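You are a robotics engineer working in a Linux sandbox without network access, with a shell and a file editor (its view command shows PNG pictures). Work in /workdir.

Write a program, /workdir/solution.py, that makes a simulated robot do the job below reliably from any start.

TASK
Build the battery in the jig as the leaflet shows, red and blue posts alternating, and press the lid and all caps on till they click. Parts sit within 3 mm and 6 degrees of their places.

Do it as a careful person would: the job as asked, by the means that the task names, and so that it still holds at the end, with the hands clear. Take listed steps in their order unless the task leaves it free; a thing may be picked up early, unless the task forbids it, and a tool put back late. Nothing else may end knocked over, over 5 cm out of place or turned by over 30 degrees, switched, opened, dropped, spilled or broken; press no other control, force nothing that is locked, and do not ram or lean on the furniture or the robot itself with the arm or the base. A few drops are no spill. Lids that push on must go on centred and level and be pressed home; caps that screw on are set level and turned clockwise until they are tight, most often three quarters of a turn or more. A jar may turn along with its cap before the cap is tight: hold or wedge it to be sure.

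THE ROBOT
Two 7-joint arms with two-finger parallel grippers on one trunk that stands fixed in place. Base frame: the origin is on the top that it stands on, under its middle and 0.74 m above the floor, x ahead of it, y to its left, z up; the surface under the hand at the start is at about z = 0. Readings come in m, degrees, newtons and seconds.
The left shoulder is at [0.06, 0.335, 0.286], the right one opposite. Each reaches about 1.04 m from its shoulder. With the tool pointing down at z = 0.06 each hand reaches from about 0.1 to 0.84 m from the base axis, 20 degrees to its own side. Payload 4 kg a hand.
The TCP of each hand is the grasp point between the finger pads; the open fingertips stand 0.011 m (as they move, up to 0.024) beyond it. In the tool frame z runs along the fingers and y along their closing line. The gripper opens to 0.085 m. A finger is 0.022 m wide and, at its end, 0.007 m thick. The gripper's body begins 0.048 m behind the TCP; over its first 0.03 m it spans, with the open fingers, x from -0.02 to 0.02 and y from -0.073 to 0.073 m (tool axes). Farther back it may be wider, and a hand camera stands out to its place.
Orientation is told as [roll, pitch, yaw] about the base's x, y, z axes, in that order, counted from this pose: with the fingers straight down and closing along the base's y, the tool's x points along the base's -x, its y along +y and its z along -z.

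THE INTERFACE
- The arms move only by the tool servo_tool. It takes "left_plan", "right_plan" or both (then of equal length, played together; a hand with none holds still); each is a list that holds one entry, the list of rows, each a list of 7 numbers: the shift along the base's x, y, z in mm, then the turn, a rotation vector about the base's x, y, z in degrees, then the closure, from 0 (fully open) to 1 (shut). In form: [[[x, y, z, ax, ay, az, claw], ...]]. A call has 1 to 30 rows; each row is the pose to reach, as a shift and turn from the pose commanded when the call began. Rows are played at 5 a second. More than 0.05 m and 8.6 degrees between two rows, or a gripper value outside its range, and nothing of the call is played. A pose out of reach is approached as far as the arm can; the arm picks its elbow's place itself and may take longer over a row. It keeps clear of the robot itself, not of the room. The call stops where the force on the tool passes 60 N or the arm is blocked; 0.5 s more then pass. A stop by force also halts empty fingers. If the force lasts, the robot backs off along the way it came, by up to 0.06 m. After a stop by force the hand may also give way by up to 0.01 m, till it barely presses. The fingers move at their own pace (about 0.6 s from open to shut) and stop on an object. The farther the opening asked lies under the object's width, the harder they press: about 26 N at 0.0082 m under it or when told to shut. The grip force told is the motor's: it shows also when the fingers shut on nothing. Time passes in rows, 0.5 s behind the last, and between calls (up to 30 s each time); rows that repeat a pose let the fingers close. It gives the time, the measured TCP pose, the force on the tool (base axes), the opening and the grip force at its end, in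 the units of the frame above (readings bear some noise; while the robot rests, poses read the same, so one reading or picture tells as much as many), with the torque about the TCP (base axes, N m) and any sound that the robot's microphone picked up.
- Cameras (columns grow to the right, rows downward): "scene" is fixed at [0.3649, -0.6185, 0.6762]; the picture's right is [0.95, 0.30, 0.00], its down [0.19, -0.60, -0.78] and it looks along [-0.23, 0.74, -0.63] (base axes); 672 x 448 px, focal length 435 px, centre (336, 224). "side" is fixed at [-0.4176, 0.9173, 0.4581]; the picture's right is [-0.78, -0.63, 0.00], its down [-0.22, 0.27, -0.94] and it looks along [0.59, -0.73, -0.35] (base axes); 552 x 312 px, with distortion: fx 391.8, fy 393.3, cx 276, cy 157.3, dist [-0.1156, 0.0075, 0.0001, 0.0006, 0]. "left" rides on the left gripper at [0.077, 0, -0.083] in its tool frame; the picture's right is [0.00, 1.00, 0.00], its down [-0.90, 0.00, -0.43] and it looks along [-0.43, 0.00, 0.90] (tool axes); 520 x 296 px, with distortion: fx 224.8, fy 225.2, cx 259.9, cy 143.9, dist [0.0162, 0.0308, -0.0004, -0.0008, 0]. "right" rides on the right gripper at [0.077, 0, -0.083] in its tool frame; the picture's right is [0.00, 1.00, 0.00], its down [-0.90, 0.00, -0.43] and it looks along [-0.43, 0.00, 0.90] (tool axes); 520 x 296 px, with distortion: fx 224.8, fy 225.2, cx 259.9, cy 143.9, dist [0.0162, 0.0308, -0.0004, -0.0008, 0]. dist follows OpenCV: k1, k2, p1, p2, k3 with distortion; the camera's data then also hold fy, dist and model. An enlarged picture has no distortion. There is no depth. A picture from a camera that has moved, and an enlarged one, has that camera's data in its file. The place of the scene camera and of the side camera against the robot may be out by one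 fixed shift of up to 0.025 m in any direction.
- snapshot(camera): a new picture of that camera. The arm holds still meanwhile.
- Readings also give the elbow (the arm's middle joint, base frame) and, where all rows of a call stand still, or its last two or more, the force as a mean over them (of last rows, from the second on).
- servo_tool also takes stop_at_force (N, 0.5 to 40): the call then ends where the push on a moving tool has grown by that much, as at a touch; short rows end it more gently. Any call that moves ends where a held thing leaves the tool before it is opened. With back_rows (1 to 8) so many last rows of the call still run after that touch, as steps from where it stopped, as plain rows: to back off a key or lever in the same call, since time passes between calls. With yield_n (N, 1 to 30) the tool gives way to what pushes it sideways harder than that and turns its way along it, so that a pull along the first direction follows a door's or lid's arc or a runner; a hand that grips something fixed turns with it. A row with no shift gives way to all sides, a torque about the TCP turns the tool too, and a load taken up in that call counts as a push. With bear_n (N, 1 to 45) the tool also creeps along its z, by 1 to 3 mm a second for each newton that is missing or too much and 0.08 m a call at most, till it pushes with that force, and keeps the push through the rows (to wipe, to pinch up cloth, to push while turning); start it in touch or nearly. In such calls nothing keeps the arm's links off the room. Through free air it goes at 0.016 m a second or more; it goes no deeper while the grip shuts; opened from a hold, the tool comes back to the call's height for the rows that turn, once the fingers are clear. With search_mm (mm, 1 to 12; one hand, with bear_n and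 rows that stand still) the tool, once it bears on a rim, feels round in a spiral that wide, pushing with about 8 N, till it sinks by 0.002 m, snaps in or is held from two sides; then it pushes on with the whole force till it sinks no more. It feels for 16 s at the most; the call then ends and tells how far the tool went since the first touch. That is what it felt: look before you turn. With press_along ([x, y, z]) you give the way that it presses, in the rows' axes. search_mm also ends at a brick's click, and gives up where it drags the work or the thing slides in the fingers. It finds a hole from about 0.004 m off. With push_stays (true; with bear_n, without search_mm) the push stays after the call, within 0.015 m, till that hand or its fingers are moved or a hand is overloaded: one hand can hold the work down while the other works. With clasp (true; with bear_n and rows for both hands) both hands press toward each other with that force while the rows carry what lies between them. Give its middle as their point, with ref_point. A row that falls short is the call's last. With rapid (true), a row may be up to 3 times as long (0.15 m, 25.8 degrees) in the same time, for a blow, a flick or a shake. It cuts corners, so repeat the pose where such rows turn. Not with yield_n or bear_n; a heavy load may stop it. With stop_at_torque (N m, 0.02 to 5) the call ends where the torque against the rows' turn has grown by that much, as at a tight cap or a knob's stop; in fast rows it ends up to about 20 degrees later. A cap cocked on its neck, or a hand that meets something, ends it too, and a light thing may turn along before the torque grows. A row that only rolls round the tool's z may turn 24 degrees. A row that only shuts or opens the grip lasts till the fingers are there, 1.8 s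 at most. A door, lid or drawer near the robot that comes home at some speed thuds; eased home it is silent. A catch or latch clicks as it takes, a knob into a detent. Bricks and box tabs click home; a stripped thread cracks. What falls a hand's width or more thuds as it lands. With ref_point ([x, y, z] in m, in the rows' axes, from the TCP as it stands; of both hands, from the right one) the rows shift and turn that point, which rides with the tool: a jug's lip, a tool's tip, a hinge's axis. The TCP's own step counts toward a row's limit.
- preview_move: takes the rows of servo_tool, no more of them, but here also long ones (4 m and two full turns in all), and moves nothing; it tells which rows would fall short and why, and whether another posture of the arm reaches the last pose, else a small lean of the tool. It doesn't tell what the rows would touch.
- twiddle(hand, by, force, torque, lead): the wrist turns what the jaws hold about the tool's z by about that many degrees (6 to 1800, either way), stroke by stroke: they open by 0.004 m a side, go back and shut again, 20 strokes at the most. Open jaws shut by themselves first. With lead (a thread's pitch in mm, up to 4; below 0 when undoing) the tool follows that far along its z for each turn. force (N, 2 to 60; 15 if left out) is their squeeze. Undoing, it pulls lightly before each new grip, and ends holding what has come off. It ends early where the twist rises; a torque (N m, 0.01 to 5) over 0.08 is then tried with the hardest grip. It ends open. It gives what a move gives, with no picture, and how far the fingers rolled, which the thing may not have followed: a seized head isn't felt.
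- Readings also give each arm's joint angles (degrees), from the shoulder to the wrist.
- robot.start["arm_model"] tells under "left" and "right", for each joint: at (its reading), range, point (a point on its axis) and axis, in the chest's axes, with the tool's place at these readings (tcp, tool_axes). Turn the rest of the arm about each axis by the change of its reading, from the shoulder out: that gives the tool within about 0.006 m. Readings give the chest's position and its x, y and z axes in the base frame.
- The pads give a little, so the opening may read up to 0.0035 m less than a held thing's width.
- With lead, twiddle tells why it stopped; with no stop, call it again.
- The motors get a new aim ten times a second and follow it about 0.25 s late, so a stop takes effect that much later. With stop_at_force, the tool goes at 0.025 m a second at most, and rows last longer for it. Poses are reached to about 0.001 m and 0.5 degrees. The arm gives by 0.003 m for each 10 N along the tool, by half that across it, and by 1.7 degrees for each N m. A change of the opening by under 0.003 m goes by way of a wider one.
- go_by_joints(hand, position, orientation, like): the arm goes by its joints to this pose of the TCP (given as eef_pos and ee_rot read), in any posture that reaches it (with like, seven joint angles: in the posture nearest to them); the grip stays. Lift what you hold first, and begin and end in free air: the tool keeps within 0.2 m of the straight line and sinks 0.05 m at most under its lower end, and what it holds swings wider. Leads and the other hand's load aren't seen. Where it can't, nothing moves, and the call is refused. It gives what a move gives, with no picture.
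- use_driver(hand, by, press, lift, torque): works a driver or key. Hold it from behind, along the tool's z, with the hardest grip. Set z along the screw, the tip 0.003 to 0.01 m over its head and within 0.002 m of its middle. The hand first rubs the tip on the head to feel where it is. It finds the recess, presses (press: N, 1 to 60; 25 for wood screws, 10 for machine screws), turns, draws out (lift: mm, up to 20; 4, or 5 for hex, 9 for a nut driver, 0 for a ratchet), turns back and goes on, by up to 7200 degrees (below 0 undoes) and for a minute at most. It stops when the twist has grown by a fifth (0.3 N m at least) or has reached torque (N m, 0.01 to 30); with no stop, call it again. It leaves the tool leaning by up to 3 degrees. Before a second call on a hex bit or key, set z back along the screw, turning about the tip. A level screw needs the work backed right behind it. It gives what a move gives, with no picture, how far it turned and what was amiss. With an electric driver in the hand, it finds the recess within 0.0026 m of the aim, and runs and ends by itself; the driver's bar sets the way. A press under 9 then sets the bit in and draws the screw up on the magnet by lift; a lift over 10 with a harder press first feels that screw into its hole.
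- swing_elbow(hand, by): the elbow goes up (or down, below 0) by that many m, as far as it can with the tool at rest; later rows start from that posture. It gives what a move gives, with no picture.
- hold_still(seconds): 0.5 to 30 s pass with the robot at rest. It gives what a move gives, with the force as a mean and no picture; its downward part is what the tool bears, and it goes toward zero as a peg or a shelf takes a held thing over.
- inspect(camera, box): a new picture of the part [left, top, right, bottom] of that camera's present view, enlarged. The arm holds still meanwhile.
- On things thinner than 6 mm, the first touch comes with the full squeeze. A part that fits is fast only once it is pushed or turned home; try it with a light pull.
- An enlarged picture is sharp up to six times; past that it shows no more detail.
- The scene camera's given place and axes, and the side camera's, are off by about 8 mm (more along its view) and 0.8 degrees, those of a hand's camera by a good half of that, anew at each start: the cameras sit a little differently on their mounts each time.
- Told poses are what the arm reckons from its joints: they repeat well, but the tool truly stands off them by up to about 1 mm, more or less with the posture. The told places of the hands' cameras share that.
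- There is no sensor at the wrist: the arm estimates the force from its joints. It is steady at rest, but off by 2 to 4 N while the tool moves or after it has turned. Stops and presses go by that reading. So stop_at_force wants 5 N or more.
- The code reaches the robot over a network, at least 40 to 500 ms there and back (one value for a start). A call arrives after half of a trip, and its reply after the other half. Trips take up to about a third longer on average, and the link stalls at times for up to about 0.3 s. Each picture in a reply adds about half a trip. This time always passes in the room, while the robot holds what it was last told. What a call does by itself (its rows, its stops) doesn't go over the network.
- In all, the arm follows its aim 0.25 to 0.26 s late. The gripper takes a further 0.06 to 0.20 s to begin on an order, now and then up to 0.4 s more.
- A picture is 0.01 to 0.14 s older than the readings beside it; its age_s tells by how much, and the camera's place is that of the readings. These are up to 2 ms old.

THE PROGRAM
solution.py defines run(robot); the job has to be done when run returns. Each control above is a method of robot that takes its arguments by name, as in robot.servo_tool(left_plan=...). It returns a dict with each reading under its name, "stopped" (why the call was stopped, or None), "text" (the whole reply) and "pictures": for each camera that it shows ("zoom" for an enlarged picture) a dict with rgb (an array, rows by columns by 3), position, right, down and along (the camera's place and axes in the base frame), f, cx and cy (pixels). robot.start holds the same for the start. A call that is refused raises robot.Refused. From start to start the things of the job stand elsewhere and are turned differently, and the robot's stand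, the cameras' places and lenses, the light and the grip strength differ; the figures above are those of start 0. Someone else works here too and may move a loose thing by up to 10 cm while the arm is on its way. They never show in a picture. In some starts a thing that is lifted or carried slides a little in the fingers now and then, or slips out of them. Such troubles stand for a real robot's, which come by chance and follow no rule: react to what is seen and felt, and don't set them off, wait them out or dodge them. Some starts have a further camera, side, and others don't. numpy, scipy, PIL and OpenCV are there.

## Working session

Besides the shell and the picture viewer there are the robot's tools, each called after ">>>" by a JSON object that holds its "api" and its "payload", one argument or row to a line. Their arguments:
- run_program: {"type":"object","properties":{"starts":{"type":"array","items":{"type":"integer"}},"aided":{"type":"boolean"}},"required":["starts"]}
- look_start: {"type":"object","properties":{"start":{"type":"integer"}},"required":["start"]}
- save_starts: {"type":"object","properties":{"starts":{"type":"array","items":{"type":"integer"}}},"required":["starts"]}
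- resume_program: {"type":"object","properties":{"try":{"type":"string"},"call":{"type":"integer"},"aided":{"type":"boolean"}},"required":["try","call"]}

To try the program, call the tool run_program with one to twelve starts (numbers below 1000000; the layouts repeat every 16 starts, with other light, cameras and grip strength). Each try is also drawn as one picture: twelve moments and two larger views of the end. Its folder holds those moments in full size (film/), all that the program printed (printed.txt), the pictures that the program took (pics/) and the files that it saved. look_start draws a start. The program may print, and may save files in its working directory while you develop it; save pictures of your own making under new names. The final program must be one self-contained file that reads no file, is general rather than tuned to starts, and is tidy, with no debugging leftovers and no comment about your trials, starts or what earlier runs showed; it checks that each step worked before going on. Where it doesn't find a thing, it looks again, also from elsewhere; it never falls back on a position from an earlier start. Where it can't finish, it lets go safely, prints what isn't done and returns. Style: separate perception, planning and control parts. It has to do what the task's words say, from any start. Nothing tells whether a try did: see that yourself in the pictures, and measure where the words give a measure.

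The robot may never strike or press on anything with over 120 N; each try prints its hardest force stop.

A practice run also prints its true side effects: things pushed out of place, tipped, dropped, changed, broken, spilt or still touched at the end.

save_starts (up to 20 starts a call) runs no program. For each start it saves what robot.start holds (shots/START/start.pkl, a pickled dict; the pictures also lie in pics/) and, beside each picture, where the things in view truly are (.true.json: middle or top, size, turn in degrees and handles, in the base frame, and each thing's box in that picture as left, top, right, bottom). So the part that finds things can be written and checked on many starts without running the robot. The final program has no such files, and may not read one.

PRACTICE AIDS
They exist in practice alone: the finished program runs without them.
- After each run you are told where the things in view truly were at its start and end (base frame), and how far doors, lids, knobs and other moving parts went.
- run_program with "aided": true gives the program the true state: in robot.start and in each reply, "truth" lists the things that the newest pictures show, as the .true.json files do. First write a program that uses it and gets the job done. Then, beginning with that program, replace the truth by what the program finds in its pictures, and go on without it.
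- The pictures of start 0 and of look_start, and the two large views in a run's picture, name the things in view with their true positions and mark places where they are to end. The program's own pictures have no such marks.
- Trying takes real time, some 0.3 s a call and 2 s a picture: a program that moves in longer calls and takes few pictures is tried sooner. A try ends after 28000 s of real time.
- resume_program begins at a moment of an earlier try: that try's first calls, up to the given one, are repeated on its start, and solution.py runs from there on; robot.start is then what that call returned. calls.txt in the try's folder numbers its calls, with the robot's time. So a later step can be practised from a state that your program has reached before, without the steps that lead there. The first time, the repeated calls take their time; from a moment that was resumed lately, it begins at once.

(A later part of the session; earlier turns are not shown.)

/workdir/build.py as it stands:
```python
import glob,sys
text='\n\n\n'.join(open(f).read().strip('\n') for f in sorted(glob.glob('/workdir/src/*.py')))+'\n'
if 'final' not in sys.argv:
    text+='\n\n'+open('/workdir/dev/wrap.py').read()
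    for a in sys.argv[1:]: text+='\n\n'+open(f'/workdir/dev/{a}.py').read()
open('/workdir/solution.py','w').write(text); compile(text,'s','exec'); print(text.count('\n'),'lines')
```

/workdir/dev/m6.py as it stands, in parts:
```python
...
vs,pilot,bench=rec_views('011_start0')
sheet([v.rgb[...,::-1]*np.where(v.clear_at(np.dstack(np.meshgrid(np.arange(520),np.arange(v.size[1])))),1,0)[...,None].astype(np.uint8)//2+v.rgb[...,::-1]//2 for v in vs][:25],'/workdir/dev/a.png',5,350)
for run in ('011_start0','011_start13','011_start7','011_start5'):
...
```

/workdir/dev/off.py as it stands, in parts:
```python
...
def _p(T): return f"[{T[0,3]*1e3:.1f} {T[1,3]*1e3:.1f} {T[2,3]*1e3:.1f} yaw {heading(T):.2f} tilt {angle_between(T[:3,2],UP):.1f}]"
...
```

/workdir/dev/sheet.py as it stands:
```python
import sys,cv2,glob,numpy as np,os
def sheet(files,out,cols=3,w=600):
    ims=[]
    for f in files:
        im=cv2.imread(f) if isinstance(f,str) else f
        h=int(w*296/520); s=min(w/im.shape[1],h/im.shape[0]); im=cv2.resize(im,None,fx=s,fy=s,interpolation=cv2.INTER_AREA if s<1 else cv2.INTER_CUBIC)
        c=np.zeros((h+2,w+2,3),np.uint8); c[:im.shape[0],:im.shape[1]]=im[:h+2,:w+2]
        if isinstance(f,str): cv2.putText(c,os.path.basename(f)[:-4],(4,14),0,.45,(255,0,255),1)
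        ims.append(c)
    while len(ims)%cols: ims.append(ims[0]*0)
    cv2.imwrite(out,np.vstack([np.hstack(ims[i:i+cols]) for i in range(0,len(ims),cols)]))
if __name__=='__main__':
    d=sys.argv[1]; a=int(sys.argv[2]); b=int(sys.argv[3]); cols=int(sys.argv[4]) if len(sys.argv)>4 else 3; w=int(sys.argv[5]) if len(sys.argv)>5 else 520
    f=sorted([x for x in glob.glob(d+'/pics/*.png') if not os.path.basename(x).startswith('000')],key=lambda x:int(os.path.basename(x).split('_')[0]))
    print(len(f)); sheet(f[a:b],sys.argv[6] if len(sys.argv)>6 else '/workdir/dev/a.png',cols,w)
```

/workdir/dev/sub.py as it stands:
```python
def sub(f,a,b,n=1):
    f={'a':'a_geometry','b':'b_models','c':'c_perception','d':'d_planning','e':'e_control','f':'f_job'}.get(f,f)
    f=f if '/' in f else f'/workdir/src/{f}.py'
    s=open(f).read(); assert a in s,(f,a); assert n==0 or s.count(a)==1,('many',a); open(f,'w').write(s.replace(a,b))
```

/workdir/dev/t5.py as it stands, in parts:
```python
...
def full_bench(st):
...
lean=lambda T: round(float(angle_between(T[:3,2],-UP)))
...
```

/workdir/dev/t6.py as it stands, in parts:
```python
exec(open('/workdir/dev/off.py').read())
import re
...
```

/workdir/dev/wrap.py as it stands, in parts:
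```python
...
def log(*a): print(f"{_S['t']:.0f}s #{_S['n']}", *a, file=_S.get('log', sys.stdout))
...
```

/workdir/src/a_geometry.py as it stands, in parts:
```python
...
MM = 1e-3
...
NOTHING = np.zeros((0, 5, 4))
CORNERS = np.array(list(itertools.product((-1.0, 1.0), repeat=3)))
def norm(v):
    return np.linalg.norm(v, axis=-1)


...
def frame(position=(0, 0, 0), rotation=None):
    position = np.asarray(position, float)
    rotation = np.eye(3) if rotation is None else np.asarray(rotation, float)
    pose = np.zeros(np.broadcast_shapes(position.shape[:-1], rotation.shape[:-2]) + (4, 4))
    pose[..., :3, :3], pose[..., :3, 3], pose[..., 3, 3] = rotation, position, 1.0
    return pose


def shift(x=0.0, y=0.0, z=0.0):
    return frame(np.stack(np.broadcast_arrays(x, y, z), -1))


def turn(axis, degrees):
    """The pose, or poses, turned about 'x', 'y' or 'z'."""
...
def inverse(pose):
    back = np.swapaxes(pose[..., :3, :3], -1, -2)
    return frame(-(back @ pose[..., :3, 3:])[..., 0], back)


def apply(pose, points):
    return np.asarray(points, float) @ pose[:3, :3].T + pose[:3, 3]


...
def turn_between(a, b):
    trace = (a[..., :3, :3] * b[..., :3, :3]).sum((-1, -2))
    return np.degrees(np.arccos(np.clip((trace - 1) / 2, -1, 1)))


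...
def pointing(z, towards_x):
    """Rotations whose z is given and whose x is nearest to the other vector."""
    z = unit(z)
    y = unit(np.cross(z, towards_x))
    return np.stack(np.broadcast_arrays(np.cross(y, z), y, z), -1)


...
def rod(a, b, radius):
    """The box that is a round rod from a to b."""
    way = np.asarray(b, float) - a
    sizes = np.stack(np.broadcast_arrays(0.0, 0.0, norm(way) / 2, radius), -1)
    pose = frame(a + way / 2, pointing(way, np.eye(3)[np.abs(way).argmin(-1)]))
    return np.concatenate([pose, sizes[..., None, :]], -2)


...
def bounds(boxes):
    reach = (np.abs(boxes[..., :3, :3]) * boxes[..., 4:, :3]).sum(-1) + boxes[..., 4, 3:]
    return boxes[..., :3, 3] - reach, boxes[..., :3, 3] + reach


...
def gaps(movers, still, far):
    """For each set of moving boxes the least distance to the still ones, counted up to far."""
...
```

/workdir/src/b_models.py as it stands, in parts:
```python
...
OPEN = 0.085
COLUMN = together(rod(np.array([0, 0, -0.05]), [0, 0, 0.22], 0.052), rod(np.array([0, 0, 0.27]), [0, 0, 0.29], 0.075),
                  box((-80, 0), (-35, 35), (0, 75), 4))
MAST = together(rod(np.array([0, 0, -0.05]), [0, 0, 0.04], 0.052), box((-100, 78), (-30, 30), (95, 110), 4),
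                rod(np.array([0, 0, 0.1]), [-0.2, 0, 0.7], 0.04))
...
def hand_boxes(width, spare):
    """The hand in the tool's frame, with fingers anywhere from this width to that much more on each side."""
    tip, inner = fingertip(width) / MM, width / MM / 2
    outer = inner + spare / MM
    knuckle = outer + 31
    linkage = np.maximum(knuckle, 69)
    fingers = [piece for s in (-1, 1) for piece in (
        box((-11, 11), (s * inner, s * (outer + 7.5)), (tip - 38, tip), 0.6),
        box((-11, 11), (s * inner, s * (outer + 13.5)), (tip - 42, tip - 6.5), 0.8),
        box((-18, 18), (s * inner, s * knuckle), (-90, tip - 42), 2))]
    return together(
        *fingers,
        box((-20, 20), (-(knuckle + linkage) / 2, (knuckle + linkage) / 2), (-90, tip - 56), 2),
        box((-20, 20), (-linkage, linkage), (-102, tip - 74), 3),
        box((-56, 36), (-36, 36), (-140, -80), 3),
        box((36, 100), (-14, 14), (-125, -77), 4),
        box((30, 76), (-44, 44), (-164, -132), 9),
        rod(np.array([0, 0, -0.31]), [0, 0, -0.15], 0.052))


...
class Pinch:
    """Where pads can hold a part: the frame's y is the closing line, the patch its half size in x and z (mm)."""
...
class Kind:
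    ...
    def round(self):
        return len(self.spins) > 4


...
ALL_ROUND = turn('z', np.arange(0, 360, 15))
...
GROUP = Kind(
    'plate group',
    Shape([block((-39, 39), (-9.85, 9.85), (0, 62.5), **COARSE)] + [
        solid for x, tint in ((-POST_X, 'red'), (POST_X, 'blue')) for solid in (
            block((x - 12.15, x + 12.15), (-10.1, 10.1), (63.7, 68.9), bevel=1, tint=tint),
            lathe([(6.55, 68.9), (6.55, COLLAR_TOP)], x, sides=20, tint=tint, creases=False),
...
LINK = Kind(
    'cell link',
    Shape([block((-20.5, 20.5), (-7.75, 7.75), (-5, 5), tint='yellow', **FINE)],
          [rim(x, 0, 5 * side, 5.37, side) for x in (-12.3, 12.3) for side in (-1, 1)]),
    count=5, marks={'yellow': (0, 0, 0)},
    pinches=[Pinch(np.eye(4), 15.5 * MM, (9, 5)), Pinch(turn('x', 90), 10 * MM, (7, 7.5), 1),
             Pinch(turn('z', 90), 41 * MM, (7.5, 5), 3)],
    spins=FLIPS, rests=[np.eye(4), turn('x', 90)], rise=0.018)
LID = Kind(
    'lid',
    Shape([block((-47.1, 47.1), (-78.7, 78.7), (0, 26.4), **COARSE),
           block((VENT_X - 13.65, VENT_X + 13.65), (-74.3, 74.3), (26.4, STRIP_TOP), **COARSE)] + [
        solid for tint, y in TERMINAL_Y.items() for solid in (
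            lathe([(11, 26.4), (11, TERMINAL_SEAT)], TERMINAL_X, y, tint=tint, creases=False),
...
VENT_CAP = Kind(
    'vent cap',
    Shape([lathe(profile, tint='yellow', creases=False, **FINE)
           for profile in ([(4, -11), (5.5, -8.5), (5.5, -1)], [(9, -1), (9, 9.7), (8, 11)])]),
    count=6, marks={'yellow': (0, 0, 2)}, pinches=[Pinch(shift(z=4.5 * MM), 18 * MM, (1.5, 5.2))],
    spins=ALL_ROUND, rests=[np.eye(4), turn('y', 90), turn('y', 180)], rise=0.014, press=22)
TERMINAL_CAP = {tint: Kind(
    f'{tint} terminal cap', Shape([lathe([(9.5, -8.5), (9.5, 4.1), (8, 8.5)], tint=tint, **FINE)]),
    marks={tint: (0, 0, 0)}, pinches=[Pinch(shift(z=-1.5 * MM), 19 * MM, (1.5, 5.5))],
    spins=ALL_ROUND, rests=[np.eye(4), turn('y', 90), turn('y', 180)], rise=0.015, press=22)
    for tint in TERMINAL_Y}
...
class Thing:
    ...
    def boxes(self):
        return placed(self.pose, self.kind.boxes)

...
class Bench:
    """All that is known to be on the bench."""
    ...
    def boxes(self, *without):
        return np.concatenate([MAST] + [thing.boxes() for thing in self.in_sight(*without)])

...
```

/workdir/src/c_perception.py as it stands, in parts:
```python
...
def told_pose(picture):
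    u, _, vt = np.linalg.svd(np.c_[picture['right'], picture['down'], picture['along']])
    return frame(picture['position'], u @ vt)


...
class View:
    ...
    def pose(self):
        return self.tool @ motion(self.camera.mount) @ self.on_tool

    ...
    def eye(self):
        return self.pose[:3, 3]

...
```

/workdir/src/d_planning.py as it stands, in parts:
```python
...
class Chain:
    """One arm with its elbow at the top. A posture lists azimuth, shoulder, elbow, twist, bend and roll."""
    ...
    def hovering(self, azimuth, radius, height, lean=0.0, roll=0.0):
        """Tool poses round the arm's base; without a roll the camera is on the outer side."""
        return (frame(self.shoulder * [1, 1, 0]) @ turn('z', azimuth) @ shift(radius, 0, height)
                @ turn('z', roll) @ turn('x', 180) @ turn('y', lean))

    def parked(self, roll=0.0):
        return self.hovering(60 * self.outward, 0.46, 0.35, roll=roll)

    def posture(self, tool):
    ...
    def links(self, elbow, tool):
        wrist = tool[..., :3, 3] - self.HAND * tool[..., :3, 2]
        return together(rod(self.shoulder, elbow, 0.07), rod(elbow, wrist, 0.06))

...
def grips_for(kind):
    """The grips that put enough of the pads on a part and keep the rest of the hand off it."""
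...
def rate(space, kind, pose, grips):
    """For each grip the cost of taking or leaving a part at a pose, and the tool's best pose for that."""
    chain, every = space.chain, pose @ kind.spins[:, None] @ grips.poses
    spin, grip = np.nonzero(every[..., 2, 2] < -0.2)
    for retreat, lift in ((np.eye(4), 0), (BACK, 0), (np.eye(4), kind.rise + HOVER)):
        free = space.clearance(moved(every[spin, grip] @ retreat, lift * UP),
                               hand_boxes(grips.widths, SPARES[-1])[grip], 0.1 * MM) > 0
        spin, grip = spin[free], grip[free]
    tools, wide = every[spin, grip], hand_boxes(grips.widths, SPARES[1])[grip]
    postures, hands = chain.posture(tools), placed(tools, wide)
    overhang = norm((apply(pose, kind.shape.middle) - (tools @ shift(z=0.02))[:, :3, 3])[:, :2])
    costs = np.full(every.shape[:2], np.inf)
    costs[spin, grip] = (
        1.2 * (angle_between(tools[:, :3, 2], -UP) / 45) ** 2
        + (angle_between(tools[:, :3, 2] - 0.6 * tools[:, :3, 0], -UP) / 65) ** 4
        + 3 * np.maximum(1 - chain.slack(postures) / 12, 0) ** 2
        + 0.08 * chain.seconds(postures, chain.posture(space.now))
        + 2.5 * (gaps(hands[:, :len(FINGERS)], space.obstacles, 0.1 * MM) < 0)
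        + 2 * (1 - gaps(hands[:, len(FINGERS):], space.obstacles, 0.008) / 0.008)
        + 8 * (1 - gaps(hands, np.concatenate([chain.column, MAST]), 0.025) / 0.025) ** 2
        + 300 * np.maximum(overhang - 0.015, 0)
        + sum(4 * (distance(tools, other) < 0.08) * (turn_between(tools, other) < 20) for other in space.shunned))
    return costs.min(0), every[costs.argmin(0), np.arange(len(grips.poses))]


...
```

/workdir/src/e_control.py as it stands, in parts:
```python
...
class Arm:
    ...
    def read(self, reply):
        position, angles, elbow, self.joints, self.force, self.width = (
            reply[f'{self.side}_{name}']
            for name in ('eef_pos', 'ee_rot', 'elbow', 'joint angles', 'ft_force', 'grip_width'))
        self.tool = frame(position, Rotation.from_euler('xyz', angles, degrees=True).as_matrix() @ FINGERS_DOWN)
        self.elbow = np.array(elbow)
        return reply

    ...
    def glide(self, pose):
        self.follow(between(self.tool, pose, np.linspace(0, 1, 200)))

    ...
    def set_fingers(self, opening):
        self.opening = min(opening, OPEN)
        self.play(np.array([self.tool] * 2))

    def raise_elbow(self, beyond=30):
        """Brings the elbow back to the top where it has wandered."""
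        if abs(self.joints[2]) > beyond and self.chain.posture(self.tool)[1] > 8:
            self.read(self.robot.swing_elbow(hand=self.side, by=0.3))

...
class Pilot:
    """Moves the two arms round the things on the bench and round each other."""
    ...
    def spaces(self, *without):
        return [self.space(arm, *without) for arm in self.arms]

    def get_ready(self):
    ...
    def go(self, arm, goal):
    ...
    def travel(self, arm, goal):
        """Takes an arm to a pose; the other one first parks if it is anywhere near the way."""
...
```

```bash
cd /workdir && python3 - <<'EOF'
exec(open('dev/sub.py').read())
sub('b',"[0, 0, 0.22], 0.052), rod(np.array([0, 0, 0.27]), [0, 0, 0.29], 0.075)","[0, 0, 0.22], 0.05), rod(np.array([0, 0, 0.27]), [0, 0, 0.29], 0.06)")
sub('b',"[0, 0, -0.15], 0.052))","[0, 0, -0.15], 0.048))")
sub('d',"rod(self.shoulder, elbow, 0.07), rod(elbow, wrist, 0.06)","rod(self.shoulder, elbow, 0.06), rod(elbow, wrist, 0.052)")
sub('d',"""        + 8 * (1 - gaps(hands, np.concatenate([chain.column, MAST]), 0.025) / 0.025) ** 2
""","""        + 5 * (1 - gaps(hands, chain.column, 0.015) / 0.015) ** 2
""")
sub('b',"""    pinches=[Pinch(np.eye(4), 15.5 * MM, (9, 5)), Pinch(turn('x', 90), 10 * MM, (7, 7.5), 1),
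             Pinch(turn('z', 90), 41 * MM, (7.5, 5), 3)],""","""    pinches=[*[Pinch(shift(x * MM), 15.5 * MM, (9, 5), abs(x) / 5) for x in (0, -11, 11)],
             Pinch(turn('x', 90), 10 * MM, (7, 7.5), 1), Pinch(turn('z', 90), 41 * MM, (7.5, 5), 3)],""")
EOF
(time python3 dev/t5.py 1 2 3 5 > /tmp/a.txt 2>&1 &  python3 dev/t5.py 7 9 10 14 > /tmp/b.txt 2>&1; wait); cat /tmp/a.txt /tmp/b.txt
```

```text
plate group 1546; lid 34; cell link 2644; vent cap 584; red terminal cap 584; blue terminal cap 584; 
start 1
  plate group in cell 5: 4.5 r tilt0 w53 0>0 cpu 0.5
  plate group in cell 2: 6.5 l tilt0 w53 30>30 cpu 0.4
  plate group in cell 4: (direct 9.8) 9.8 l tilt0 w53 45>45 cpu 4.6
  plate group in cell 6: (direct inf) 8.4 r tilt0 w20 15>15 via [300. 186.] 1.4 r tilt0 w53 0>0 cpu 4.8
  cell link 2-3: (direct inf) 10.8 l tilt180 w41 15>15 via [300. 186.] 1.6 r tilt180 w16 0>0 cpu 6.4
  cell link 4-5: (direct inf) 10.6 l tilt0 w41 15>15 via [300. 186.] 1.3 r tilt0 w16 0>0 cpu 5.1
  vent cap of cell 5: 5.6 r tilt0 w18 30>30 cpu 0.6
  vent cap of cell 6: (direct inf) 17.8 l tilt153 w18 34>30 via [ 280. -474.] (direct 13.1) 10.0 r tilt90 w18 45>45 via [300. 206.] 1.5 r tilt0 w18 0>0 cpu 7.5

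start 2
  plate group in cell 1: (direct inf) 7.0 l tilt0 w53 15>15 via [320. 315.] 1.8 r tilt0 w53 0>0 cpu 6.7
  plate group in cell 3: (direct inf) 6.5 l tilt0 w53 15>15 via [340.  75.] 1.2 r tilt0 w53 0>0 cpu 5.1
  plate group in cell 5: (direct inf) 8.3 l tilt0 w53 15>15 via [340.  75.] 1.2 r tilt0 w53 0>0 cpu 5.3
  plate group in cell 2: 6.1 l tilt0 w53 30>30 cpu 0.3
  plate group in cell 4: (direct 9.2) 9.2 l tilt0 w53 45>45 cpu 5.2
  plate group in cell 6: (direct 21.4) 8.2 r tilt0 w20 15>15 via [340.  75.] 1.3 r tilt0 w53 0>0 cpu 6.4
  cell link 3-4: (direct inf) 10.8 r tilt180 w41 15>15 via [340.  75.] 2.0 r tilt180 w16 0>0 cpu 7.9
  cell link 5-6: (direct inf) 12.4 l tilt0 w41 30>30 via [ 320. -325.] 1.6 l tilt0 w16 0>0 cpu 7.4
  cell link 2-3: (direct inf) 13.8 r tilt0 w41 15>15 via [320. 355.] 2.9 r tilt0 w16 15>15 cpu 8.0
  cell link 4-5: (direct inf) NO WAY [5.2 -263.2 5.0 yaw -178.09 tilt 180.0] cpu 7.3
  vent cap of cell 4: 4.1 r tilt0 w18 0>0 cpu 0.8
  vent cap of cell 5: (direct 8.7) 8.7 l tilt90 w18 15>75 cpu 3.1
  vent cap of cell 6: (direct inf) NO WAY [312.2 113.8 11.0 yaw -171.29 tilt 180.0] cpu 5.2

start 3
  plate group in cell 6: (direct inf) 8.7 r tilt0 w20 15>15 via [300. 197.] 1.8 r tilt0 w53 15>15 cpu 3.5
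  cell link 5-6: (direct inf) 12.1 r tilt0 w41 0>0 via [300.  77.] 2.1 l tilt0 w16 0>0 cpu 4.9
  cell link 2-3: (direct inf) 11.5 l tilt0 w41 0>0 via [300.  77.] 1.4 r tilt0 w16 0>0 cpu 4.8
  cell link 4-5: (direct inf) NO WAY [16.0 -225.1 5.0 yaw 172.35 tilt 0.0] cpu 4.0
  vent cap of cell 5: 5.0 r tilt0 w18 30>30 cpu 0.6
  vent cap of cell 6: (direct inf) NO WAY [90.8 -151.9 11.0 yaw -160.91 tilt 180.0] cpu 3.3
  red terminal cap: (direct inf) NO WAY [150.6 -216.9 8.5 yaw -65.18 tilt 0.0] cpu 3.4

start 5
  plate group in cell 6: (direct inf) 8.9 r tilt0 w20 15>15 via [300.  73.] 1.8 l tilt0 w53 0>0 cpu 5.0
  vent cap of cell 5: 5.1 r tilt0 w18 30>30 cpu 1.1
  vent cap of cell 6: (direct inf) NO WAY [72.2 -19.3 11.0 yaw 87.01 tilt 0.0] cpu 3.9
  red terminal cap: (direct inf) NO WAY [143.4 -279.5 13.5 yaw 36.53 tilt 0.0] cpu 3.9
  blue terminal cap: (direct inf) 19.4 l tilt90 w19 21>15 via [300.  99.] (direct 14.6) 10.6 r tilt90 w19 0>0 via [300. 179.] 7.2 l tilt90 w19 60>30 cpu 9.7
plate group 1546; lid 34; cell link 2644; vent cap 584; red terminal cap 584; blue terminal cap 584; 
start 7
  plate group in cell 6: 6.7 l tilt0 w53 30>30 cpu 0.2
  cell link 5-6: 4.5 l tilt164 w16 16>0 cpu 0.7
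  cell link 2-3: 7.7 r tilt0 w16 15>15 cpu 0.5
  cell link 4-5: (direct 8.4) 8.4 r tilt180 w16 30>30 cpu 5.4
  lid: (direct inf) 8.6 r tilt0 w28 0>0 via [300.  11.] 2.4 l tilt0 w28 0>0 cpu 0.6
  vent cap of cell 4: 5.6 l tilt0 w18 30>30 cpu 1.1
  vent cap of cell 5: (direct 8.6) 8.6 r tilt0 w18 45>45 cpu 4.4
  vent cap of cell 6: (direct inf) 10.4 r tilt101 w18 41>60 via [300.   6.] 1.4 l tilt0 w18 0>0 cpu 4.1
  blue terminal cap: 5.4 r tilt0 w19 30>30 cpu 0.5

start 9
  plate group in cell 6: (direct inf) 8.7 r tilt0 w20 15>15 via [300. 149.] 1.7 r tilt0 w53 15>15 cpu 3.3
  cell link 2-3: (direct inf) 11.9 l tilt23 w41 7>30 via [300.  89.] 1.4 r tilt0 w16 0>0 cpu 5.1
  cell link 4-5: (direct inf) NO WAY [142.3 -225.2 7.8 yaw 171.72 tilt 90.0] cpu 3.9
  vent cap of cell 5: 4.3 l tilt0 w18 15>15 cpu 0.8
  vent cap of cell 6: 5.8 r tilt0 w18 30>30 cpu 0.6

start 10
  plate group in cell 6: 6.7 l tilt0 w53 30>30 cpu 0.3
  cell link 4-5: 7.5 r tilt0 w16 30>30 cpu 0.5
  lid: 4.0 r tilt0 w28 15>15 cpu 0.1
none

start 14
  plate group in cell 6: (direct inf) 9.0 r tilt0 w20 15>15 via [280.  77.] 1.8 l tilt0 w53 0>0 cpu 3.4
  cell link 2-3: 4.7 l tilt180 w16 15>15 cpu 0.8
  cell link 4-5: (direct inf) NO WAY [134.4 -66.0 10.2 yaw -90.12 tilt 173.0] cpu 4.9
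  vent cap of cell 6: (direct inf) 17.0 l tilt90 w18 21>21 via [280.  89.] (direct 13.0) 10.8 r tilt90 w18 45>45 via [ 400. -471.] 2.5 r tilt0 w18 15>15 cpu 10.3
  red terminal cap: 5.5 r tilt0 w19 30>30 cpu 0.8
real	4m6.186s
user	4m6.225s
sys	0m2.277s
```

```bash
cd /workdir && cat > dev/t7.py <<'EOF'
__name__='x'
exec(open('/workdir/dev/t5.py').read())
def topview(bench,pilot,c,r=0.17,S=1.5,title=''):
    n=int(2*r*1e3*S); im=np.full((n,n,3),255,np.uint8)
    f=lambda P: np.rint(np.c_[n/2-(P[:,1]-c[1])*1e3*S,n/2-(P[:,0]-c[0])*1e3*S]).astype(np.int32)
    B=np.concatenate([bench.boxes()]+[a.chain.column for a in pilot.arms])
    for b in sorted(B,key=lambda b:bounds(b)[1][2]):
        P=apply(b[:4],CORNERS*b[4,:3]); P=np.concatenate([P+b[4,3]*d for d in ALL_ROUND[:,:3,0]]); h=bounds(b)[1][2]
        cv2.polylines(im,[cv2.convexHull(f(P))],True,(int(255*max(0,1-h/.03)),0,int(255*min(1,h/.1))),1,cv2.LINE_AA)
    cv2.circle(im,(n//2,n//2),4,(0,180,0),-1); cv2.putText(im,title,(4,18),0,.6,(0,0,0),1); return im
ims=[]
for st,xy in [(2,(5,-263)),(2,(312,114)),(3,(16,-225)),(3,(91,-152)),(3,(151,-217)),(5,(72,-19)),(5,(143,-280)),(9,(142,-225)),(14,(134,-66))]:
    pilot,bench=full_bench(st); part=min(bench.things,key=lambda t:norm(t.pose[:2,3]*1e3-xy))
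    for a in pilot.arms: a.tool=a.chain.parked()
    order=[GROUP,LINK,LID,VENT_CAP,*TERMINAL_CAP.values()]
    bench.things=[t for t in bench.things if t is part or t.kind not in order[:order.index(part.kind)+1]]
    g=grips_for(part.kind); txt=[]
    for sp in pilot.spaces(part):
        c,T=rate(sp,part.kind,part.pose,g); ok=np.isfinite(c); txt.append(sorted({(round(w*1e3),lean(t)) for w,t in zip(g.widths[ok],T[ok])}))
    print(st,part.kind.name,_p(part.pose),txt)
    ims.append(topview(bench,pilot,part.middle,title=f'{st} {part.kind.name} {xy}'))
cv2.imwrite('dev/a.png',np.vstack([np.hstack(ims[i:i+3]) for i in (0,3,6)]))
EOF
python3 dev/t7.py
```

```text
2 cell link [5.2 -263.2 5.0 yaw -178.09 tilt 180.0] [[], []]
2 vent cap [312.2 113.8 11.0 yaw -171.29 tilt 180.0] [[(18, 0), (18, 15), (18, 30), (18, 45), (18, 60)], [(18, 0), (18, 15), (18, 30), (18, 45)]]
3 cell link [16.0 -225.1 5.0 yaw 172.35 tilt 0.0] [[], []]
3 vent cap [90.8 -151.9 11.0 yaw -160.91 tilt 180.0] [[(18, 0), (18, 15), (18, 30)], []]
3 red terminal cap [150.6 -216.9 8.5 yaw -65.18 tilt 0.0] [[(19, 0), (19, 15)], []]
5 vent cap [72.2 -19.3 11.0 yaw 87.01 tilt 0.0] [[], []]
5 red terminal cap [143.4 -279.5 13.5 yaw 36.53 tilt 0.0] [[(19, 30)], []]
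9 cell link [142.3 -225.2 7.8 yaw 171.72 tilt 90.0] [[(41, 0), (41, 15)], []]
14 cell link [134.4 -66.0 10.2 yaw -90.12 tilt 173.0] [[], []]
```

View /workdir/dev/a.png

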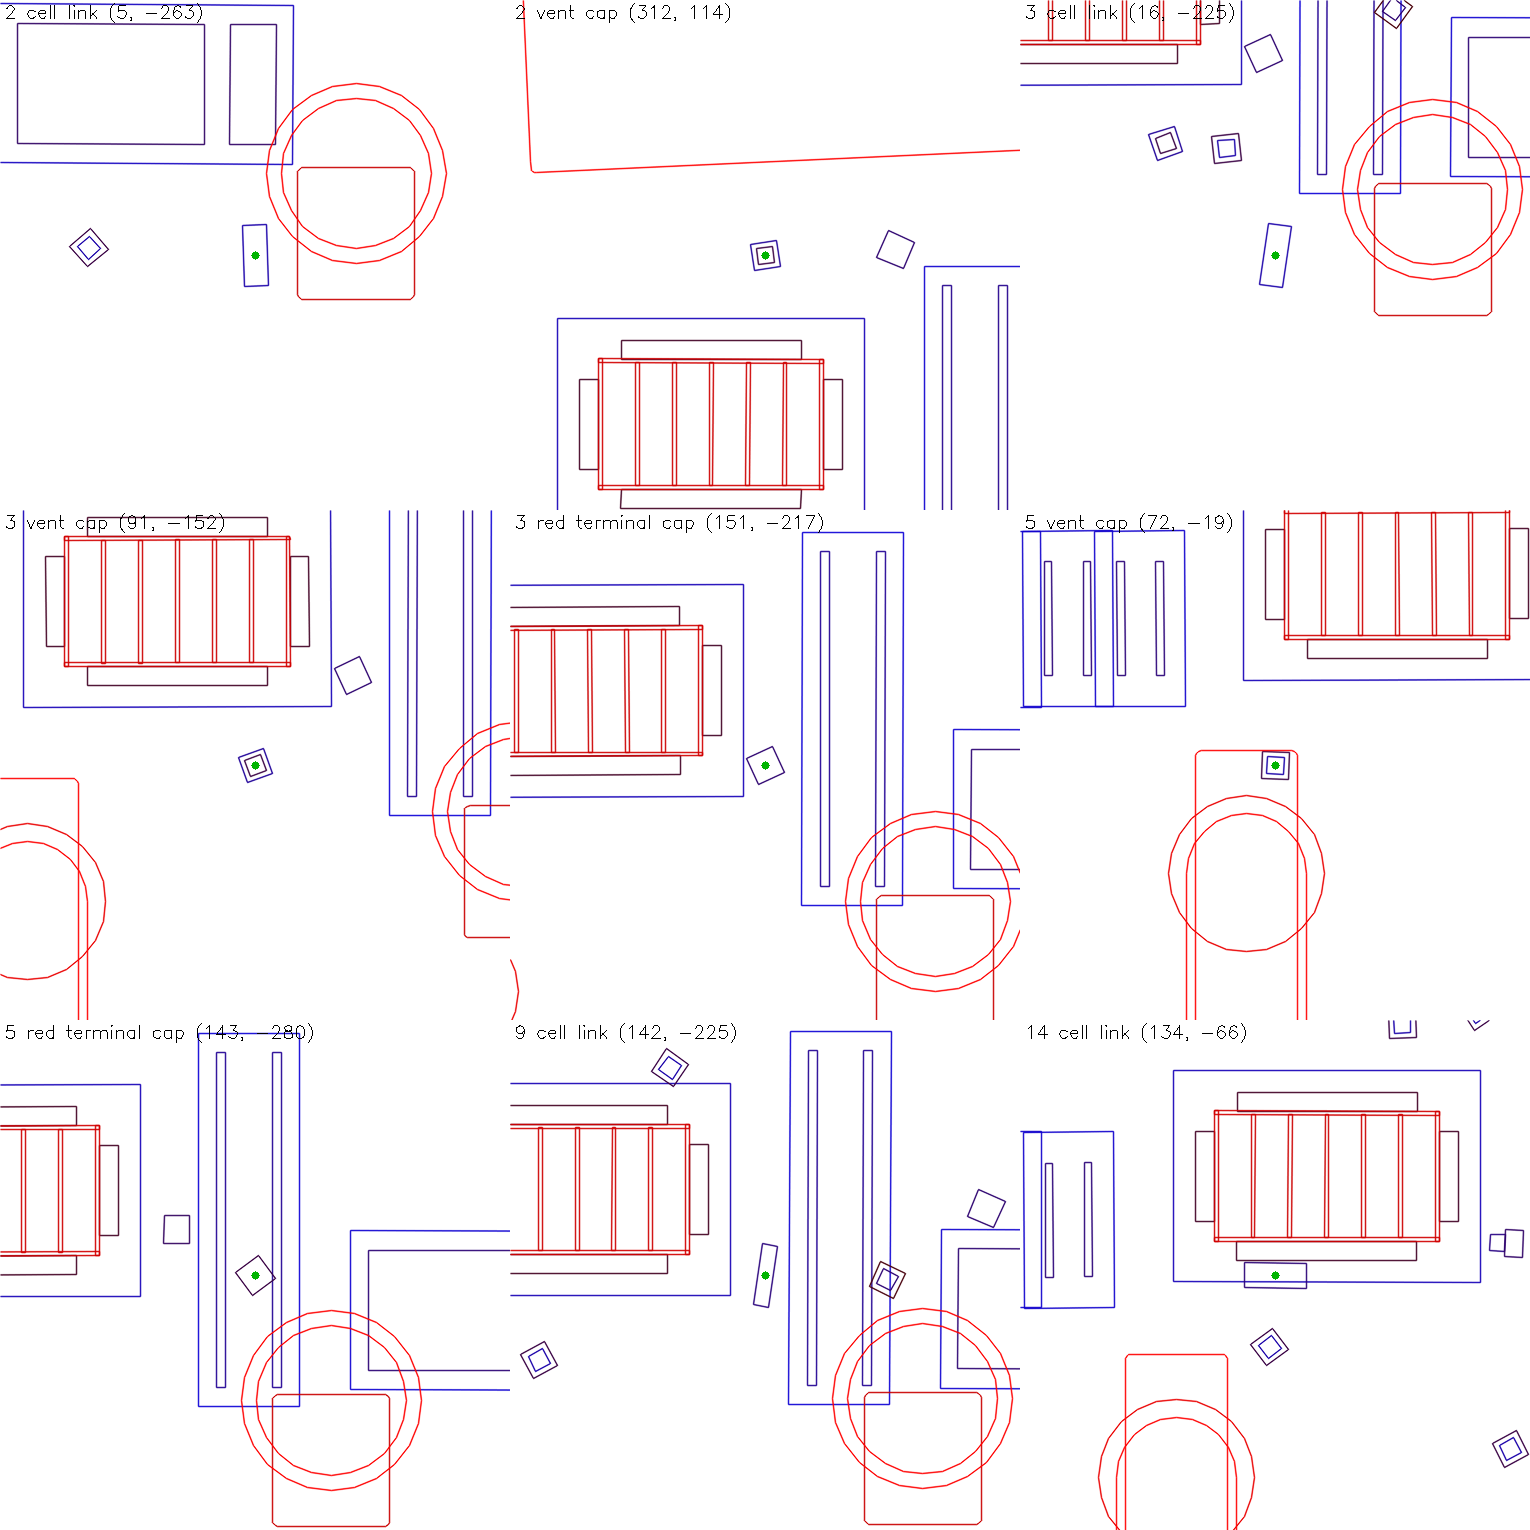

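```bash
cd /workdir && cat > dev/selfc.py <<'EOF'
def _run(robot):
    bench=Bench(); pilot=Pilot(robot,bench); pilot.get_ready()
    for a in pilot.arms: pilot.travel(a,a.chain.parked()); a.raise_elbow(5)
    L,R=pilot.arms; out=[]
    # roll range
    for r,h,lean in ((0.3,0.2,0),(0.45,0.2,0),(0.62,0.2,0)):
        az=-88 if r>0.4 else -70
        pilot.travel(L,L.chain.hovering(az,r,h,0,165)); L.raise_elbow(5)
        for roll in (175,182,190,165):
            try: L.glide(L.chain.hovering(az,r,h,0,roll))
            except Trouble: pass
            log('roll',r,roll,L.joints,round(turn_between(L.tool,L.chain.hovering(az,r,h,0,roll)),1))
    pilot.travel(L,L.chain.hovering(-60,0.3,0.33,0,0)); L.set_fingers(0.02)
    P=np.array([0.17,-0.08,0.3]); T0=frame(P)@turn('z',-75)
    eye=frame([0.3,-0.3,0.36],pointing([-0.35,0.8,0.0],[0,0,1]))
    cam=robot.start['pictures']['scene']; C=told_pose(cam)
    def zoom(p,rad):
        c=apply(inverse(C),p); u=c[:2]/c[2]*cam['f']+[cam['cx'],cam['cy']]; h=rad*cam['f']/c[2]
        u=np.clip(u,[h*1.5,h],[672-h*1.5,448-h])
        out.append((robot.inspect(camera='scene',box=[int(x) for x in (u[0]-h*1.5,u[1]-h,u[0]+h*1.5,u[1]+h)])['pictures']['zoom'],L.tool,L.width))
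    pilot.go(R,R.chain.hovering(-130,0.4,0.35))
    for roll in (0,45,90,135,168):
        T=frame([0.25,-0.2,0.25])@turn('z',-72)@turn('x',180)@turn('y',-35)@turn('z',roll)
        L.glide(T); zoom(apply(L.tool,[0,0,-0.08]),0.125)
    L.glide(L.chain.hovering(-40,0.35,0.36,0,-150))
    zoom(np.array([0,0,0.06]),0.11)
    pickle.dump(out,open('self.pkl','wb'))
EOF
python3 build.py selfc
```

```text
1673 lines
```

>>> {"api": "run_program", "payload": {
  "starts": [0]
}}

```text
start 0: the program crashed; ended at 49 s after 24 calls; force stops 0; side effects: none; picture: runs/014_start0/film.png
truly, at the start (base frame, m): plate group middle [0.17, 0.61, 0.05], turned -90.0 degrees; plate group middle [0.17, 0.562, 0.05], turned -90.0 degrees; plate group middle [0.17, 0.514, 0.05], turned -90.0 degrees; plate group middle [0.17, 0.466, 0.05], turned -90.0 degrees; plate group middle [0.17, 0.418, 0.05], turned -90.0 degrees; plate group middle [0.17, 0.37, 0.05], turned -90.0 degrees; cell link middle [0.304, 0.122, 0.005], turned 37.0 degrees; cell link middle [0.307, -0.021, 0.005], turned -125.0 degrees; cell link middle [0.047, 0.212, 0.005], turned -150.0 degrees; cell link middle [0.05, 0.097, 0.005], turned -166.0 degrees; cell link middle [0.166, 0.032, 0.017], turned 108.0 degrees; battery lid middle [0.314, -0.179, 0.02], turned -76.0 degrees; vent cap middle [0.008, 0.154, 0.011], turned 88.0 degrees; vent cap middle [0.161, -0.302, 0.011], turned 94.0 degrees; vent cap middle [-0.008, -0.127, 0.011], turned 141.0 degrees; vent cap middle [0.366, 0.043, 0.011], turned 80.0 degrees
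truly, at the end (base frame, m): plate group middle [0.17, 0.61, 0.05], turned -90.0 degrees; plate group middle [0.17, 0.562, 0.05], turned -90.0 degrees; plate group middle [0.17, 0.514, 0.05], turned -90.0 degrees; plate group middle [0.17, 0.466, 0.05], turned -90.0 degrees; plate group middle [0.17, 0.418, 0.05], turned -90.0 degrees; plate group middle [0.17, 0.37, 0.05], turned -90.0 degrees; cell link middle [0.304, 0.122, 0.005], turned 37.0 degrees; cell link middle [0.307, -0.021, 0.005], turned -125.0 degrees; cell link middle [0.047, 0.212, 0.005], turned -150.0 degrees; cell link middle [0.05, 0.097, 0.005], turned -166.0 degrees; cell link middle [0.166, 0.032, 0.017], turned 108.0 degrees; battery lid middle [0.314, -0.179, 0.02], turned -76.0 degrees; vent cap middle [0.008, 0.154, 0.011], turned 88.0 degrees; vent cap middle [0.161, -0.302, 0.011], turned 94.0 degrees; vent cap middle [-0.008, -0.127, 0.011], turned 141.0 degrees; vent cap middle [0.366, 0.043, 0.011], turned 80.0 degrees
Traceback (most recent call last):
  File "solution.py", line 1642, in run
    try: _run(_Rec(robot))
         ~~~~^^^^^^^^^^^^^
  File "solution.py", line 1654, in _run
    pilot.travel(L,L.chain.hovering(az,r,h,0,165)); L.raise_elbow(5)
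    ~~~~~~~~~~~~^^^^^^^^^^^^^^^^^^^^^^^^^^^^^^^^^^
  File "solution.py", line 1622, in new
    t = time.process_time(); r = old(*a, **k); m = show(r, *a, **k)
                                 ~~~^^^^^^^^^
  File "solution.py", line 1476, in travel
    self.go(arm, goal)
    ~~~~~~~^^^^^^^^^^^
  File "solution.py", line 1622, in new
    t = time.process_time(); r = old(*a, **k); m = show(r, *a, **k)
                                 ~~~^^^^^^^^^
  File "solution.py", line 1454, in go
    raise Trouble(f'the {arm.side} arm finds no way')
<run_path>.Trouble: the left arm finds no way
```

```bash
cd /workdir && grep -v " go " runs/014_start0/log.txt | cut -c1-260 | head -16; python3 - <<'EOF'
exec(open('dev/sub.py').read())
sub('dev/selfc.py',"((0.3,0.2,0),(0.45,0.2,0),(0.62,0.2,0))","((0.55,0.2,0),(0.66,0.16,0))")
sub('dev/selfc.py',"az=-88 if r>0.4 else -70","az=-70")
sub('dev/selfc.py',"    # roll range\n","    bench.fence=lambda: NOTHING\n    pilot.go(R,R.chain.hovering(-130,0.4,0.35))\n    pilot.travel=pilot.go\n")
EOF
python3 build.py selfc
```

```text
1s #1   swing_elbow left [5.3, 12.4, 41.0, 84.1, -8.1, 86.5, -144.5]
6s #3   go_by_joints left [-57.9, 20.2, 3.4, 73.6, -1.0, 86.1, -119.0]
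11s #5   swing_elbow left [-73.0, 21.9, -20.3, 72.8, 7.7, 86.7, -6.5]
17s #7   swing_elbow right [-3.1, 21.6, 4.9, 70.7, -1.8, 87.9, 66.9]
23s #9   swing_elbow right [-48.3, 20.5, 17.6, 73.9, -5.8, 86.5, 5.1]
24s #10   swing_elbow right [-48.3, 20.5, 17.7, 74.0, -5.9, 86.5, 5.2]
29s #12   swing_elbow left [-4.3, 16.5, -31.7, 80.3, 8.8, 85.7, -104.1]
34s #14 roll 0.3 175 [65.1, 7.5, -4.9, 120.7, 0.6, 51.9, -175.3] 0.2
35s #15 roll 0.3 182 [99.5, 7.3, 33.5, 121.7, -5.3, 52.4, -174.8] 0.2
37s #16 roll 0.3 190 [122.4, 10.3, 61.0, 122.3, -11.2, 53.3, -175.1] 0.1
38s #17 roll 0.3 165 [117.6, 9.3, 54.8, 122.3, -9.4, 52.8, -152.4] 0.1
42s #19   swing_elbow left [95.7, 25.0, 11.4, 95.5, -5.7, 60.0, -159.6]
43s #20   swing_elbow left [95.7, 25.0, 11.5, 95.5, -5.8, 60.0, -159.6]
44s #21 roll 0.45 175 [97.7, 25.2, 14.0, 95.3, -6.4, 60.4, -168.9] 0.3
46s #22 roll 0.45 182 [100.4, 25.3, 18.3, 95.6, -9.0, 60.4, -173.2] 0.1
47s #23 roll 0.45 190 [109.2, 26.5, 31.2, 96.1, -15.5, 61.5, -175.1] 0.3
1675 lines
```

>>> {"api": "run_program", "payload": {
  "starts": [0]
}}

```text
start 0: the program crashed; ended at 51 s after 25 calls; force stops 0; side effects: none; picture: runs/015_start0/film.png
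truly, at the start (base frame, m): plate group middle [0.17, 0.61, 0.05], turned -90.0 degrees; plate group middle [0.17, 0.562, 0.05], turned -90.0 degrees; plate group middle [0.17, 0.514, 0.05], turned -90.0 degrees; plate group middle [0.17, 0.466, 0.05], turned -90.0 degrees; plate group middle [0.17, 0.418, 0.05], turned -90.0 degrees; plate group middle [0.17, 0.37, 0.05], turned -90.0 degrees; cell link middle [0.304, 0.122, 0.005], turned 37.0 degrees; cell link middle [0.307, -0.021, 0.005], turned -125.0 degrees; cell link middle [0.047, 0.212, 0.005], turned -150.0 degrees; cell link middle [0.05, 0.097, 0.005], turned -166.0 degrees; cell link middle [0.166, 0.032, 0.017], turned 108.0 degrees; battery lid middle [0.314, -0.179, 0.02], turned -76.0 degrees; vent cap middle [0.008, 0.154, 0.011], turned 88.0 degrees; vent cap middle [0.161, -0.302, 0.011], turned 94.0 degrees; vent cap middle [-0.008, -0.127, 0.011], turned 141.0 degrees; vent cap middle [0.366, 0.043, 0.011], turned 80.0 degrees
truly, at the end (base frame, m): plate group middle [0.17, 0.61, 0.05], turned -90.0 degrees; plate group middle [0.17, 0.562, 0.05], turned -90.0 degrees; plate group middle [0.17, 0.514, 0.05], turned -90.0 degrees; plate group middle [0.17, 0.466, 0.05], turned -90.0 degrees; plate group middle [0.17, 0.418, 0.05], turned -90.0 degrees; plate group middle [0.17, 0.37, 0.05], turned -90.0 degrees; cell link middle [0.304, 0.122, 0.005], turned 37.0 degrees; cell link middle [0.307, -0.021, 0.005], turned -125.0 degrees; cell link middle [0.047, 0.212, 0.005], turned -150.0 degrees; cell link middle [0.05, 0.097, 0.005], turned -166.0 degrees; cell link middle [0.166, 0.032, 0.017], turned 108.0 degrees; battery lid middle [0.314, -0.179, 0.02], turned -76.0 degrees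; vent cap middle [0.008, 0.154, 0.011], turned 88.0 degrees; vent cap middle [0.161, -0.302, 0.011], turned 94.0 degrees; vent cap middle [-0.008, -0.127, 0.011], turned 141.0 degrees; vent cap middle [0.366, 0.043, 0.011], turned 80.0 degrees
Traceback (most recent call last):
  File "solution.py", line 1642, in run
    try: _run(_Rec(robot))
         ~~~~^^^^^^^^^^^^^
  File "solution.py", line 1661, in _run
    pilot.travel(L,L.chain.hovering(-60,0.3,0.33,0,0)); L.set_fingers(0.02)
    ~~~~~~~~~~~~^^^^^^^^^^^^^^^^^^^^^^^^^^^^^^^^^^^^^^
  File "solution.py", line 1622, in new
    t = time.process_time(); r = old(*a, **k); m = show(r, *a, **k)
                                 ~~~^^^^^^^^^
  File "solution.py", line 1454, in go
    raise Trouble(f'the {arm.side} arm finds no way')
<run_path>.Trouble: the left arm finds no way
```

```bash
cd /workdir && grep  " roll \|reply" runs/015_start0/log.txt | cut -c1-300 | head -16; sed -i 's/hovering(-60,0.3,0.33,0,0)/hovering(-60,0.42,0.33,0,0)/; s/((0.55,0.2,0),(0.66,0.16,0))/()/' dev/selfc.py; python3 build.py selfc
```

```text
38s #16 roll 0.55 175 [70.1, 37.4, 0.5, 73.3, -0.4, 69.4, -174.3] 0.3
40s #17 roll 0.55 182 [77.7, 37.6, 14.1, 73.5, -8.7, 69.9, -175.5] 0.4
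41s #18 roll 0.55 190 [86.2, 39.3, 30.5, 74.0, -19.9, 71.9, -175.4] 0.2
43s #19 roll 0.55 165 [85.1, 39.0, 28.4, 73.9, -18.5, 71.7, -151.1] 0.2
47s #22 roll 0.66 175 [75.8, 56.5, 17.9, 43.5, -15.1, 81.7, -168.1] 0.3
48s #23 roll 0.66 182 [76.2, 56.3, 19.3, 43.9, -16.2, 81.6, -174.7] 0.2
49s #24 roll 0.66 190 [82.8, 59.3, 41.8, 44.0, -35.2, 85.7, -175.3] 0.2
51s #25 roll 0.66 165 [81.8, 58.5, 37.4, 44.1, -31.1, 84.4, -152.0] 0.4
1675 lines
```

>>> {"api": "run_program", "payload": {
  "starts": [0],
  "aided": true
}}

```text
start 0: the program crashed; ended at 42 s after 20 calls; force stops 0; side effects: none; picture: runs/016_start0/film.png
truly, at the start (base frame, m): plate group middle [0.17, 0.61, 0.05], turned -90.0 degrees; plate group middle [0.17, 0.562, 0.05], turned -90.0 degrees; plate group middle [0.17, 0.514, 0.05], turned -90.0 degrees; plate group middle [0.17, 0.466, 0.05], turned -90.0 degrees; plate group middle [0.17, 0.418, 0.05], turned -90.0 degrees; plate group middle [0.17, 0.37, 0.05], turned -90.0 degrees; cell link middle [0.304, 0.122, 0.005], turned 37.0 degrees; cell link middle [0.307, -0.021, 0.005], turned -125.0 degrees; cell link middle [0.047, 0.212, 0.005], turned -150.0 degrees; cell link middle [0.05, 0.097, 0.005], turned -166.0 degrees; cell link middle [0.166, 0.032, 0.017], turned 108.0 degrees; battery lid middle [0.314, -0.179, 0.02], turned -76.0 degrees; vent cap middle [0.008, 0.154, 0.011], turned 88.0 degrees; vent cap middle [0.161, -0.302, 0.011], turned 94.0 degrees; vent cap middle [-0.008, -0.127, 0.011], turned 141.0 degrees; vent cap middle [0.366, 0.043, 0.011], turned 80.0 degrees
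truly, at the end (base frame, m): plate group middle [0.17, 0.61, 0.05], turned -90.0 degrees; plate group middle [0.17, 0.562, 0.05], turned -90.0 degrees; plate group middle [0.17, 0.514, 0.05], turned -90.0 degrees; plate group middle [0.17, 0.466, 0.05], turned -90.0 degrees; plate group middle [0.17, 0.418, 0.05], turned -90.0 degrees; plate group middle [0.17, 0.37, 0.05], turned -90.0 degrees; cell link middle [0.304, 0.122, 0.005], turned 37.0 degrees; cell link middle [0.307, -0.021, 0.005], turned -125.0 degrees; cell link middle [0.047, 0.212, 0.005], turned -150.0 degrees; cell link middle [0.05, 0.097, 0.005], turned -166.0 degrees; cell link middle [0.166, 0.032, 0.017], turned 108.0 degrees; battery lid middle [0.314, -0.179, 0.02], turned -76.0 degrees; vent cap middle [0.008, 0.154, 0.011], turned 88.0 degrees; vent cap middle [0.161, -0.302, 0.011], turned 94.0 degrees; vent cap middle [-0.008, -0.127, 0.011], turned 141.0 degrees; vent cap middle [0.366, 0.043, 0.011], turned 80.0 degrees
Traceback (most recent call last):
  File "solution.py", line 1642, in run
    try: _run(_Rec(robot))
         ~~~~^^^^^^^^^^^^^
  File "solution.py", line 1672, in _run
    L.glide(T); zoom(apply(L.tool,[0,0,-0.08]),0.125)
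    ~~~~~~~^^^
  File "solution.py", line 1378, in glide
    self.follow(between(self.tool, pose, np.linspace(0, 1, 200)))
    ~~~~~~~~~~~^^^^^^^^^^^^^^^^^^^^^^^^^^^^^^^^^^^^^^^^^^^^^^^^^^
  File "solution.py", line 1373, in follow
    raise Trouble(f"the {self.side} arm was held up: {reply['stopped'] or 'out of reach'}")
<run_path>.Trouble: the left arm was held up: out of reach
```

```bash
cd /workdir && python3 - <<'EOF'
exec(open('dev/sub.py').read())
sub('dev/selfc.py',"T=frame([0.25,-0.2,0.25])@turn('z',-72)@turn('x',180)@turn('y',-35)@turn('z',roll)","T=L.chain.hovering(-72,0.66,0.3,45)@turn('z',roll)")
sub('dev/selfc.py',"L.glide(T); zoom","pilot.go(L,T); zoom")
sub('dev/selfc.py',"L.glide(L.chain.hovering(-40,0.35,0.36,0,-150))","pilot.go(R,R.chain.hovering(-100,0.45,0.3))")
exec(open('dev/off.py').read())
c=Chain(np.array([.06,.335,.286]))
for r in (0,168): print(c.posture(c.hovering(-72,0.66,0.3,45)@turn('z',r)))
EOF
python3 build.py selfc
```

```text
[-72.      23.3612  95.8639  -0.      15.7749   0.    ]
[-72.      23.3612  95.8639  -0.      15.7749 168.    ]
1675 lines
```

>>> {"api": "run_program", "payload": {
  "starts": [0],
  "aided": true
}}

```text
start 0: the program ran to its end; ended at 57 s after 33 calls; force stops 0; side effects: none; picture: runs/017_start0/film.png
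truly, at the start (base frame, m): plate group middle [0.17, 0.61, 0.05], turned -90.0 degrees; plate group middle [0.17, 0.562, 0.05], turned -90.0 degrees; plate group middle [0.17, 0.514, 0.05], turned -90.0 degrees; plate group middle [0.17, 0.466, 0.05], turned -90.0 degrees; plate group middle [0.17, 0.418, 0.05], turned -90.0 degrees; plate group middle [0.17, 0.37, 0.05], turned -90.0 degrees; cell link middle [0.304, 0.122, 0.005], turned 37.0 degrees; cell link middle [0.307, -0.021, 0.005], turned -125.0 degrees; cell link middle [0.047, 0.212, 0.005], turned -150.0 degrees; cell link middle [0.05, 0.097, 0.005], turned -166.0 degrees; cell link middle [0.166, 0.032, 0.017], turned 108.0 degrees; battery lid middle [0.314, -0.179, 0.02], turned -76.0 degrees; vent cap middle [0.008, 0.154, 0.011], turned 88.0 degrees; vent cap middle [0.161, -0.302, 0.011], turned 94.0 degrees; vent cap middle [-0.008, -0.127, 0.011], turned 141.0 degrees; vent cap middle [0.366, 0.043, 0.011], turned 80.0 degrees
truly, at the end (base frame, m): plate group middle [0.17, 0.61, 0.05], turned -90.0 degrees; plate group middle [0.17, 0.562, 0.05], turned -90.0 degrees; plate group middle [0.17, 0.514, 0.05], turned -90.0 degrees; plate group middle [0.17, 0.466, 0.05], turned -90.0 degrees; plate group middle [0.17, 0.418, 0.05], turned -90.0 degrees; plate group middle [0.17, 0.37, 0.05], turned -90.0 degrees; cell link middle [0.304, 0.122, 0.005], turned 37.0 degrees; cell link middle [0.307, -0.021, 0.005], turned -125.0 degrees; cell link middle [0.047, 0.212, 0.005], turned -150.0 degrees; cell link middle [0.05, 0.097, 0.005], turned -166.0 degrees; cell link middle [0.166, 0.032, 0.017], turned 108.0 degrees; battery lid middle [0.314, -0.179, 0.02], turned -76.0 degrees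; vent cap middle [0.008, 0.154, 0.011], turned 88.0 degrees; vent cap middle [0.161, -0.302, 0.011], turned 94.0 degrees; vent cap middle [-0.008, -0.127, 0.011], turned 141.0 degrees; vent cap middle [0.366, 0.043, 0.011], turned 80.0 degrees
```

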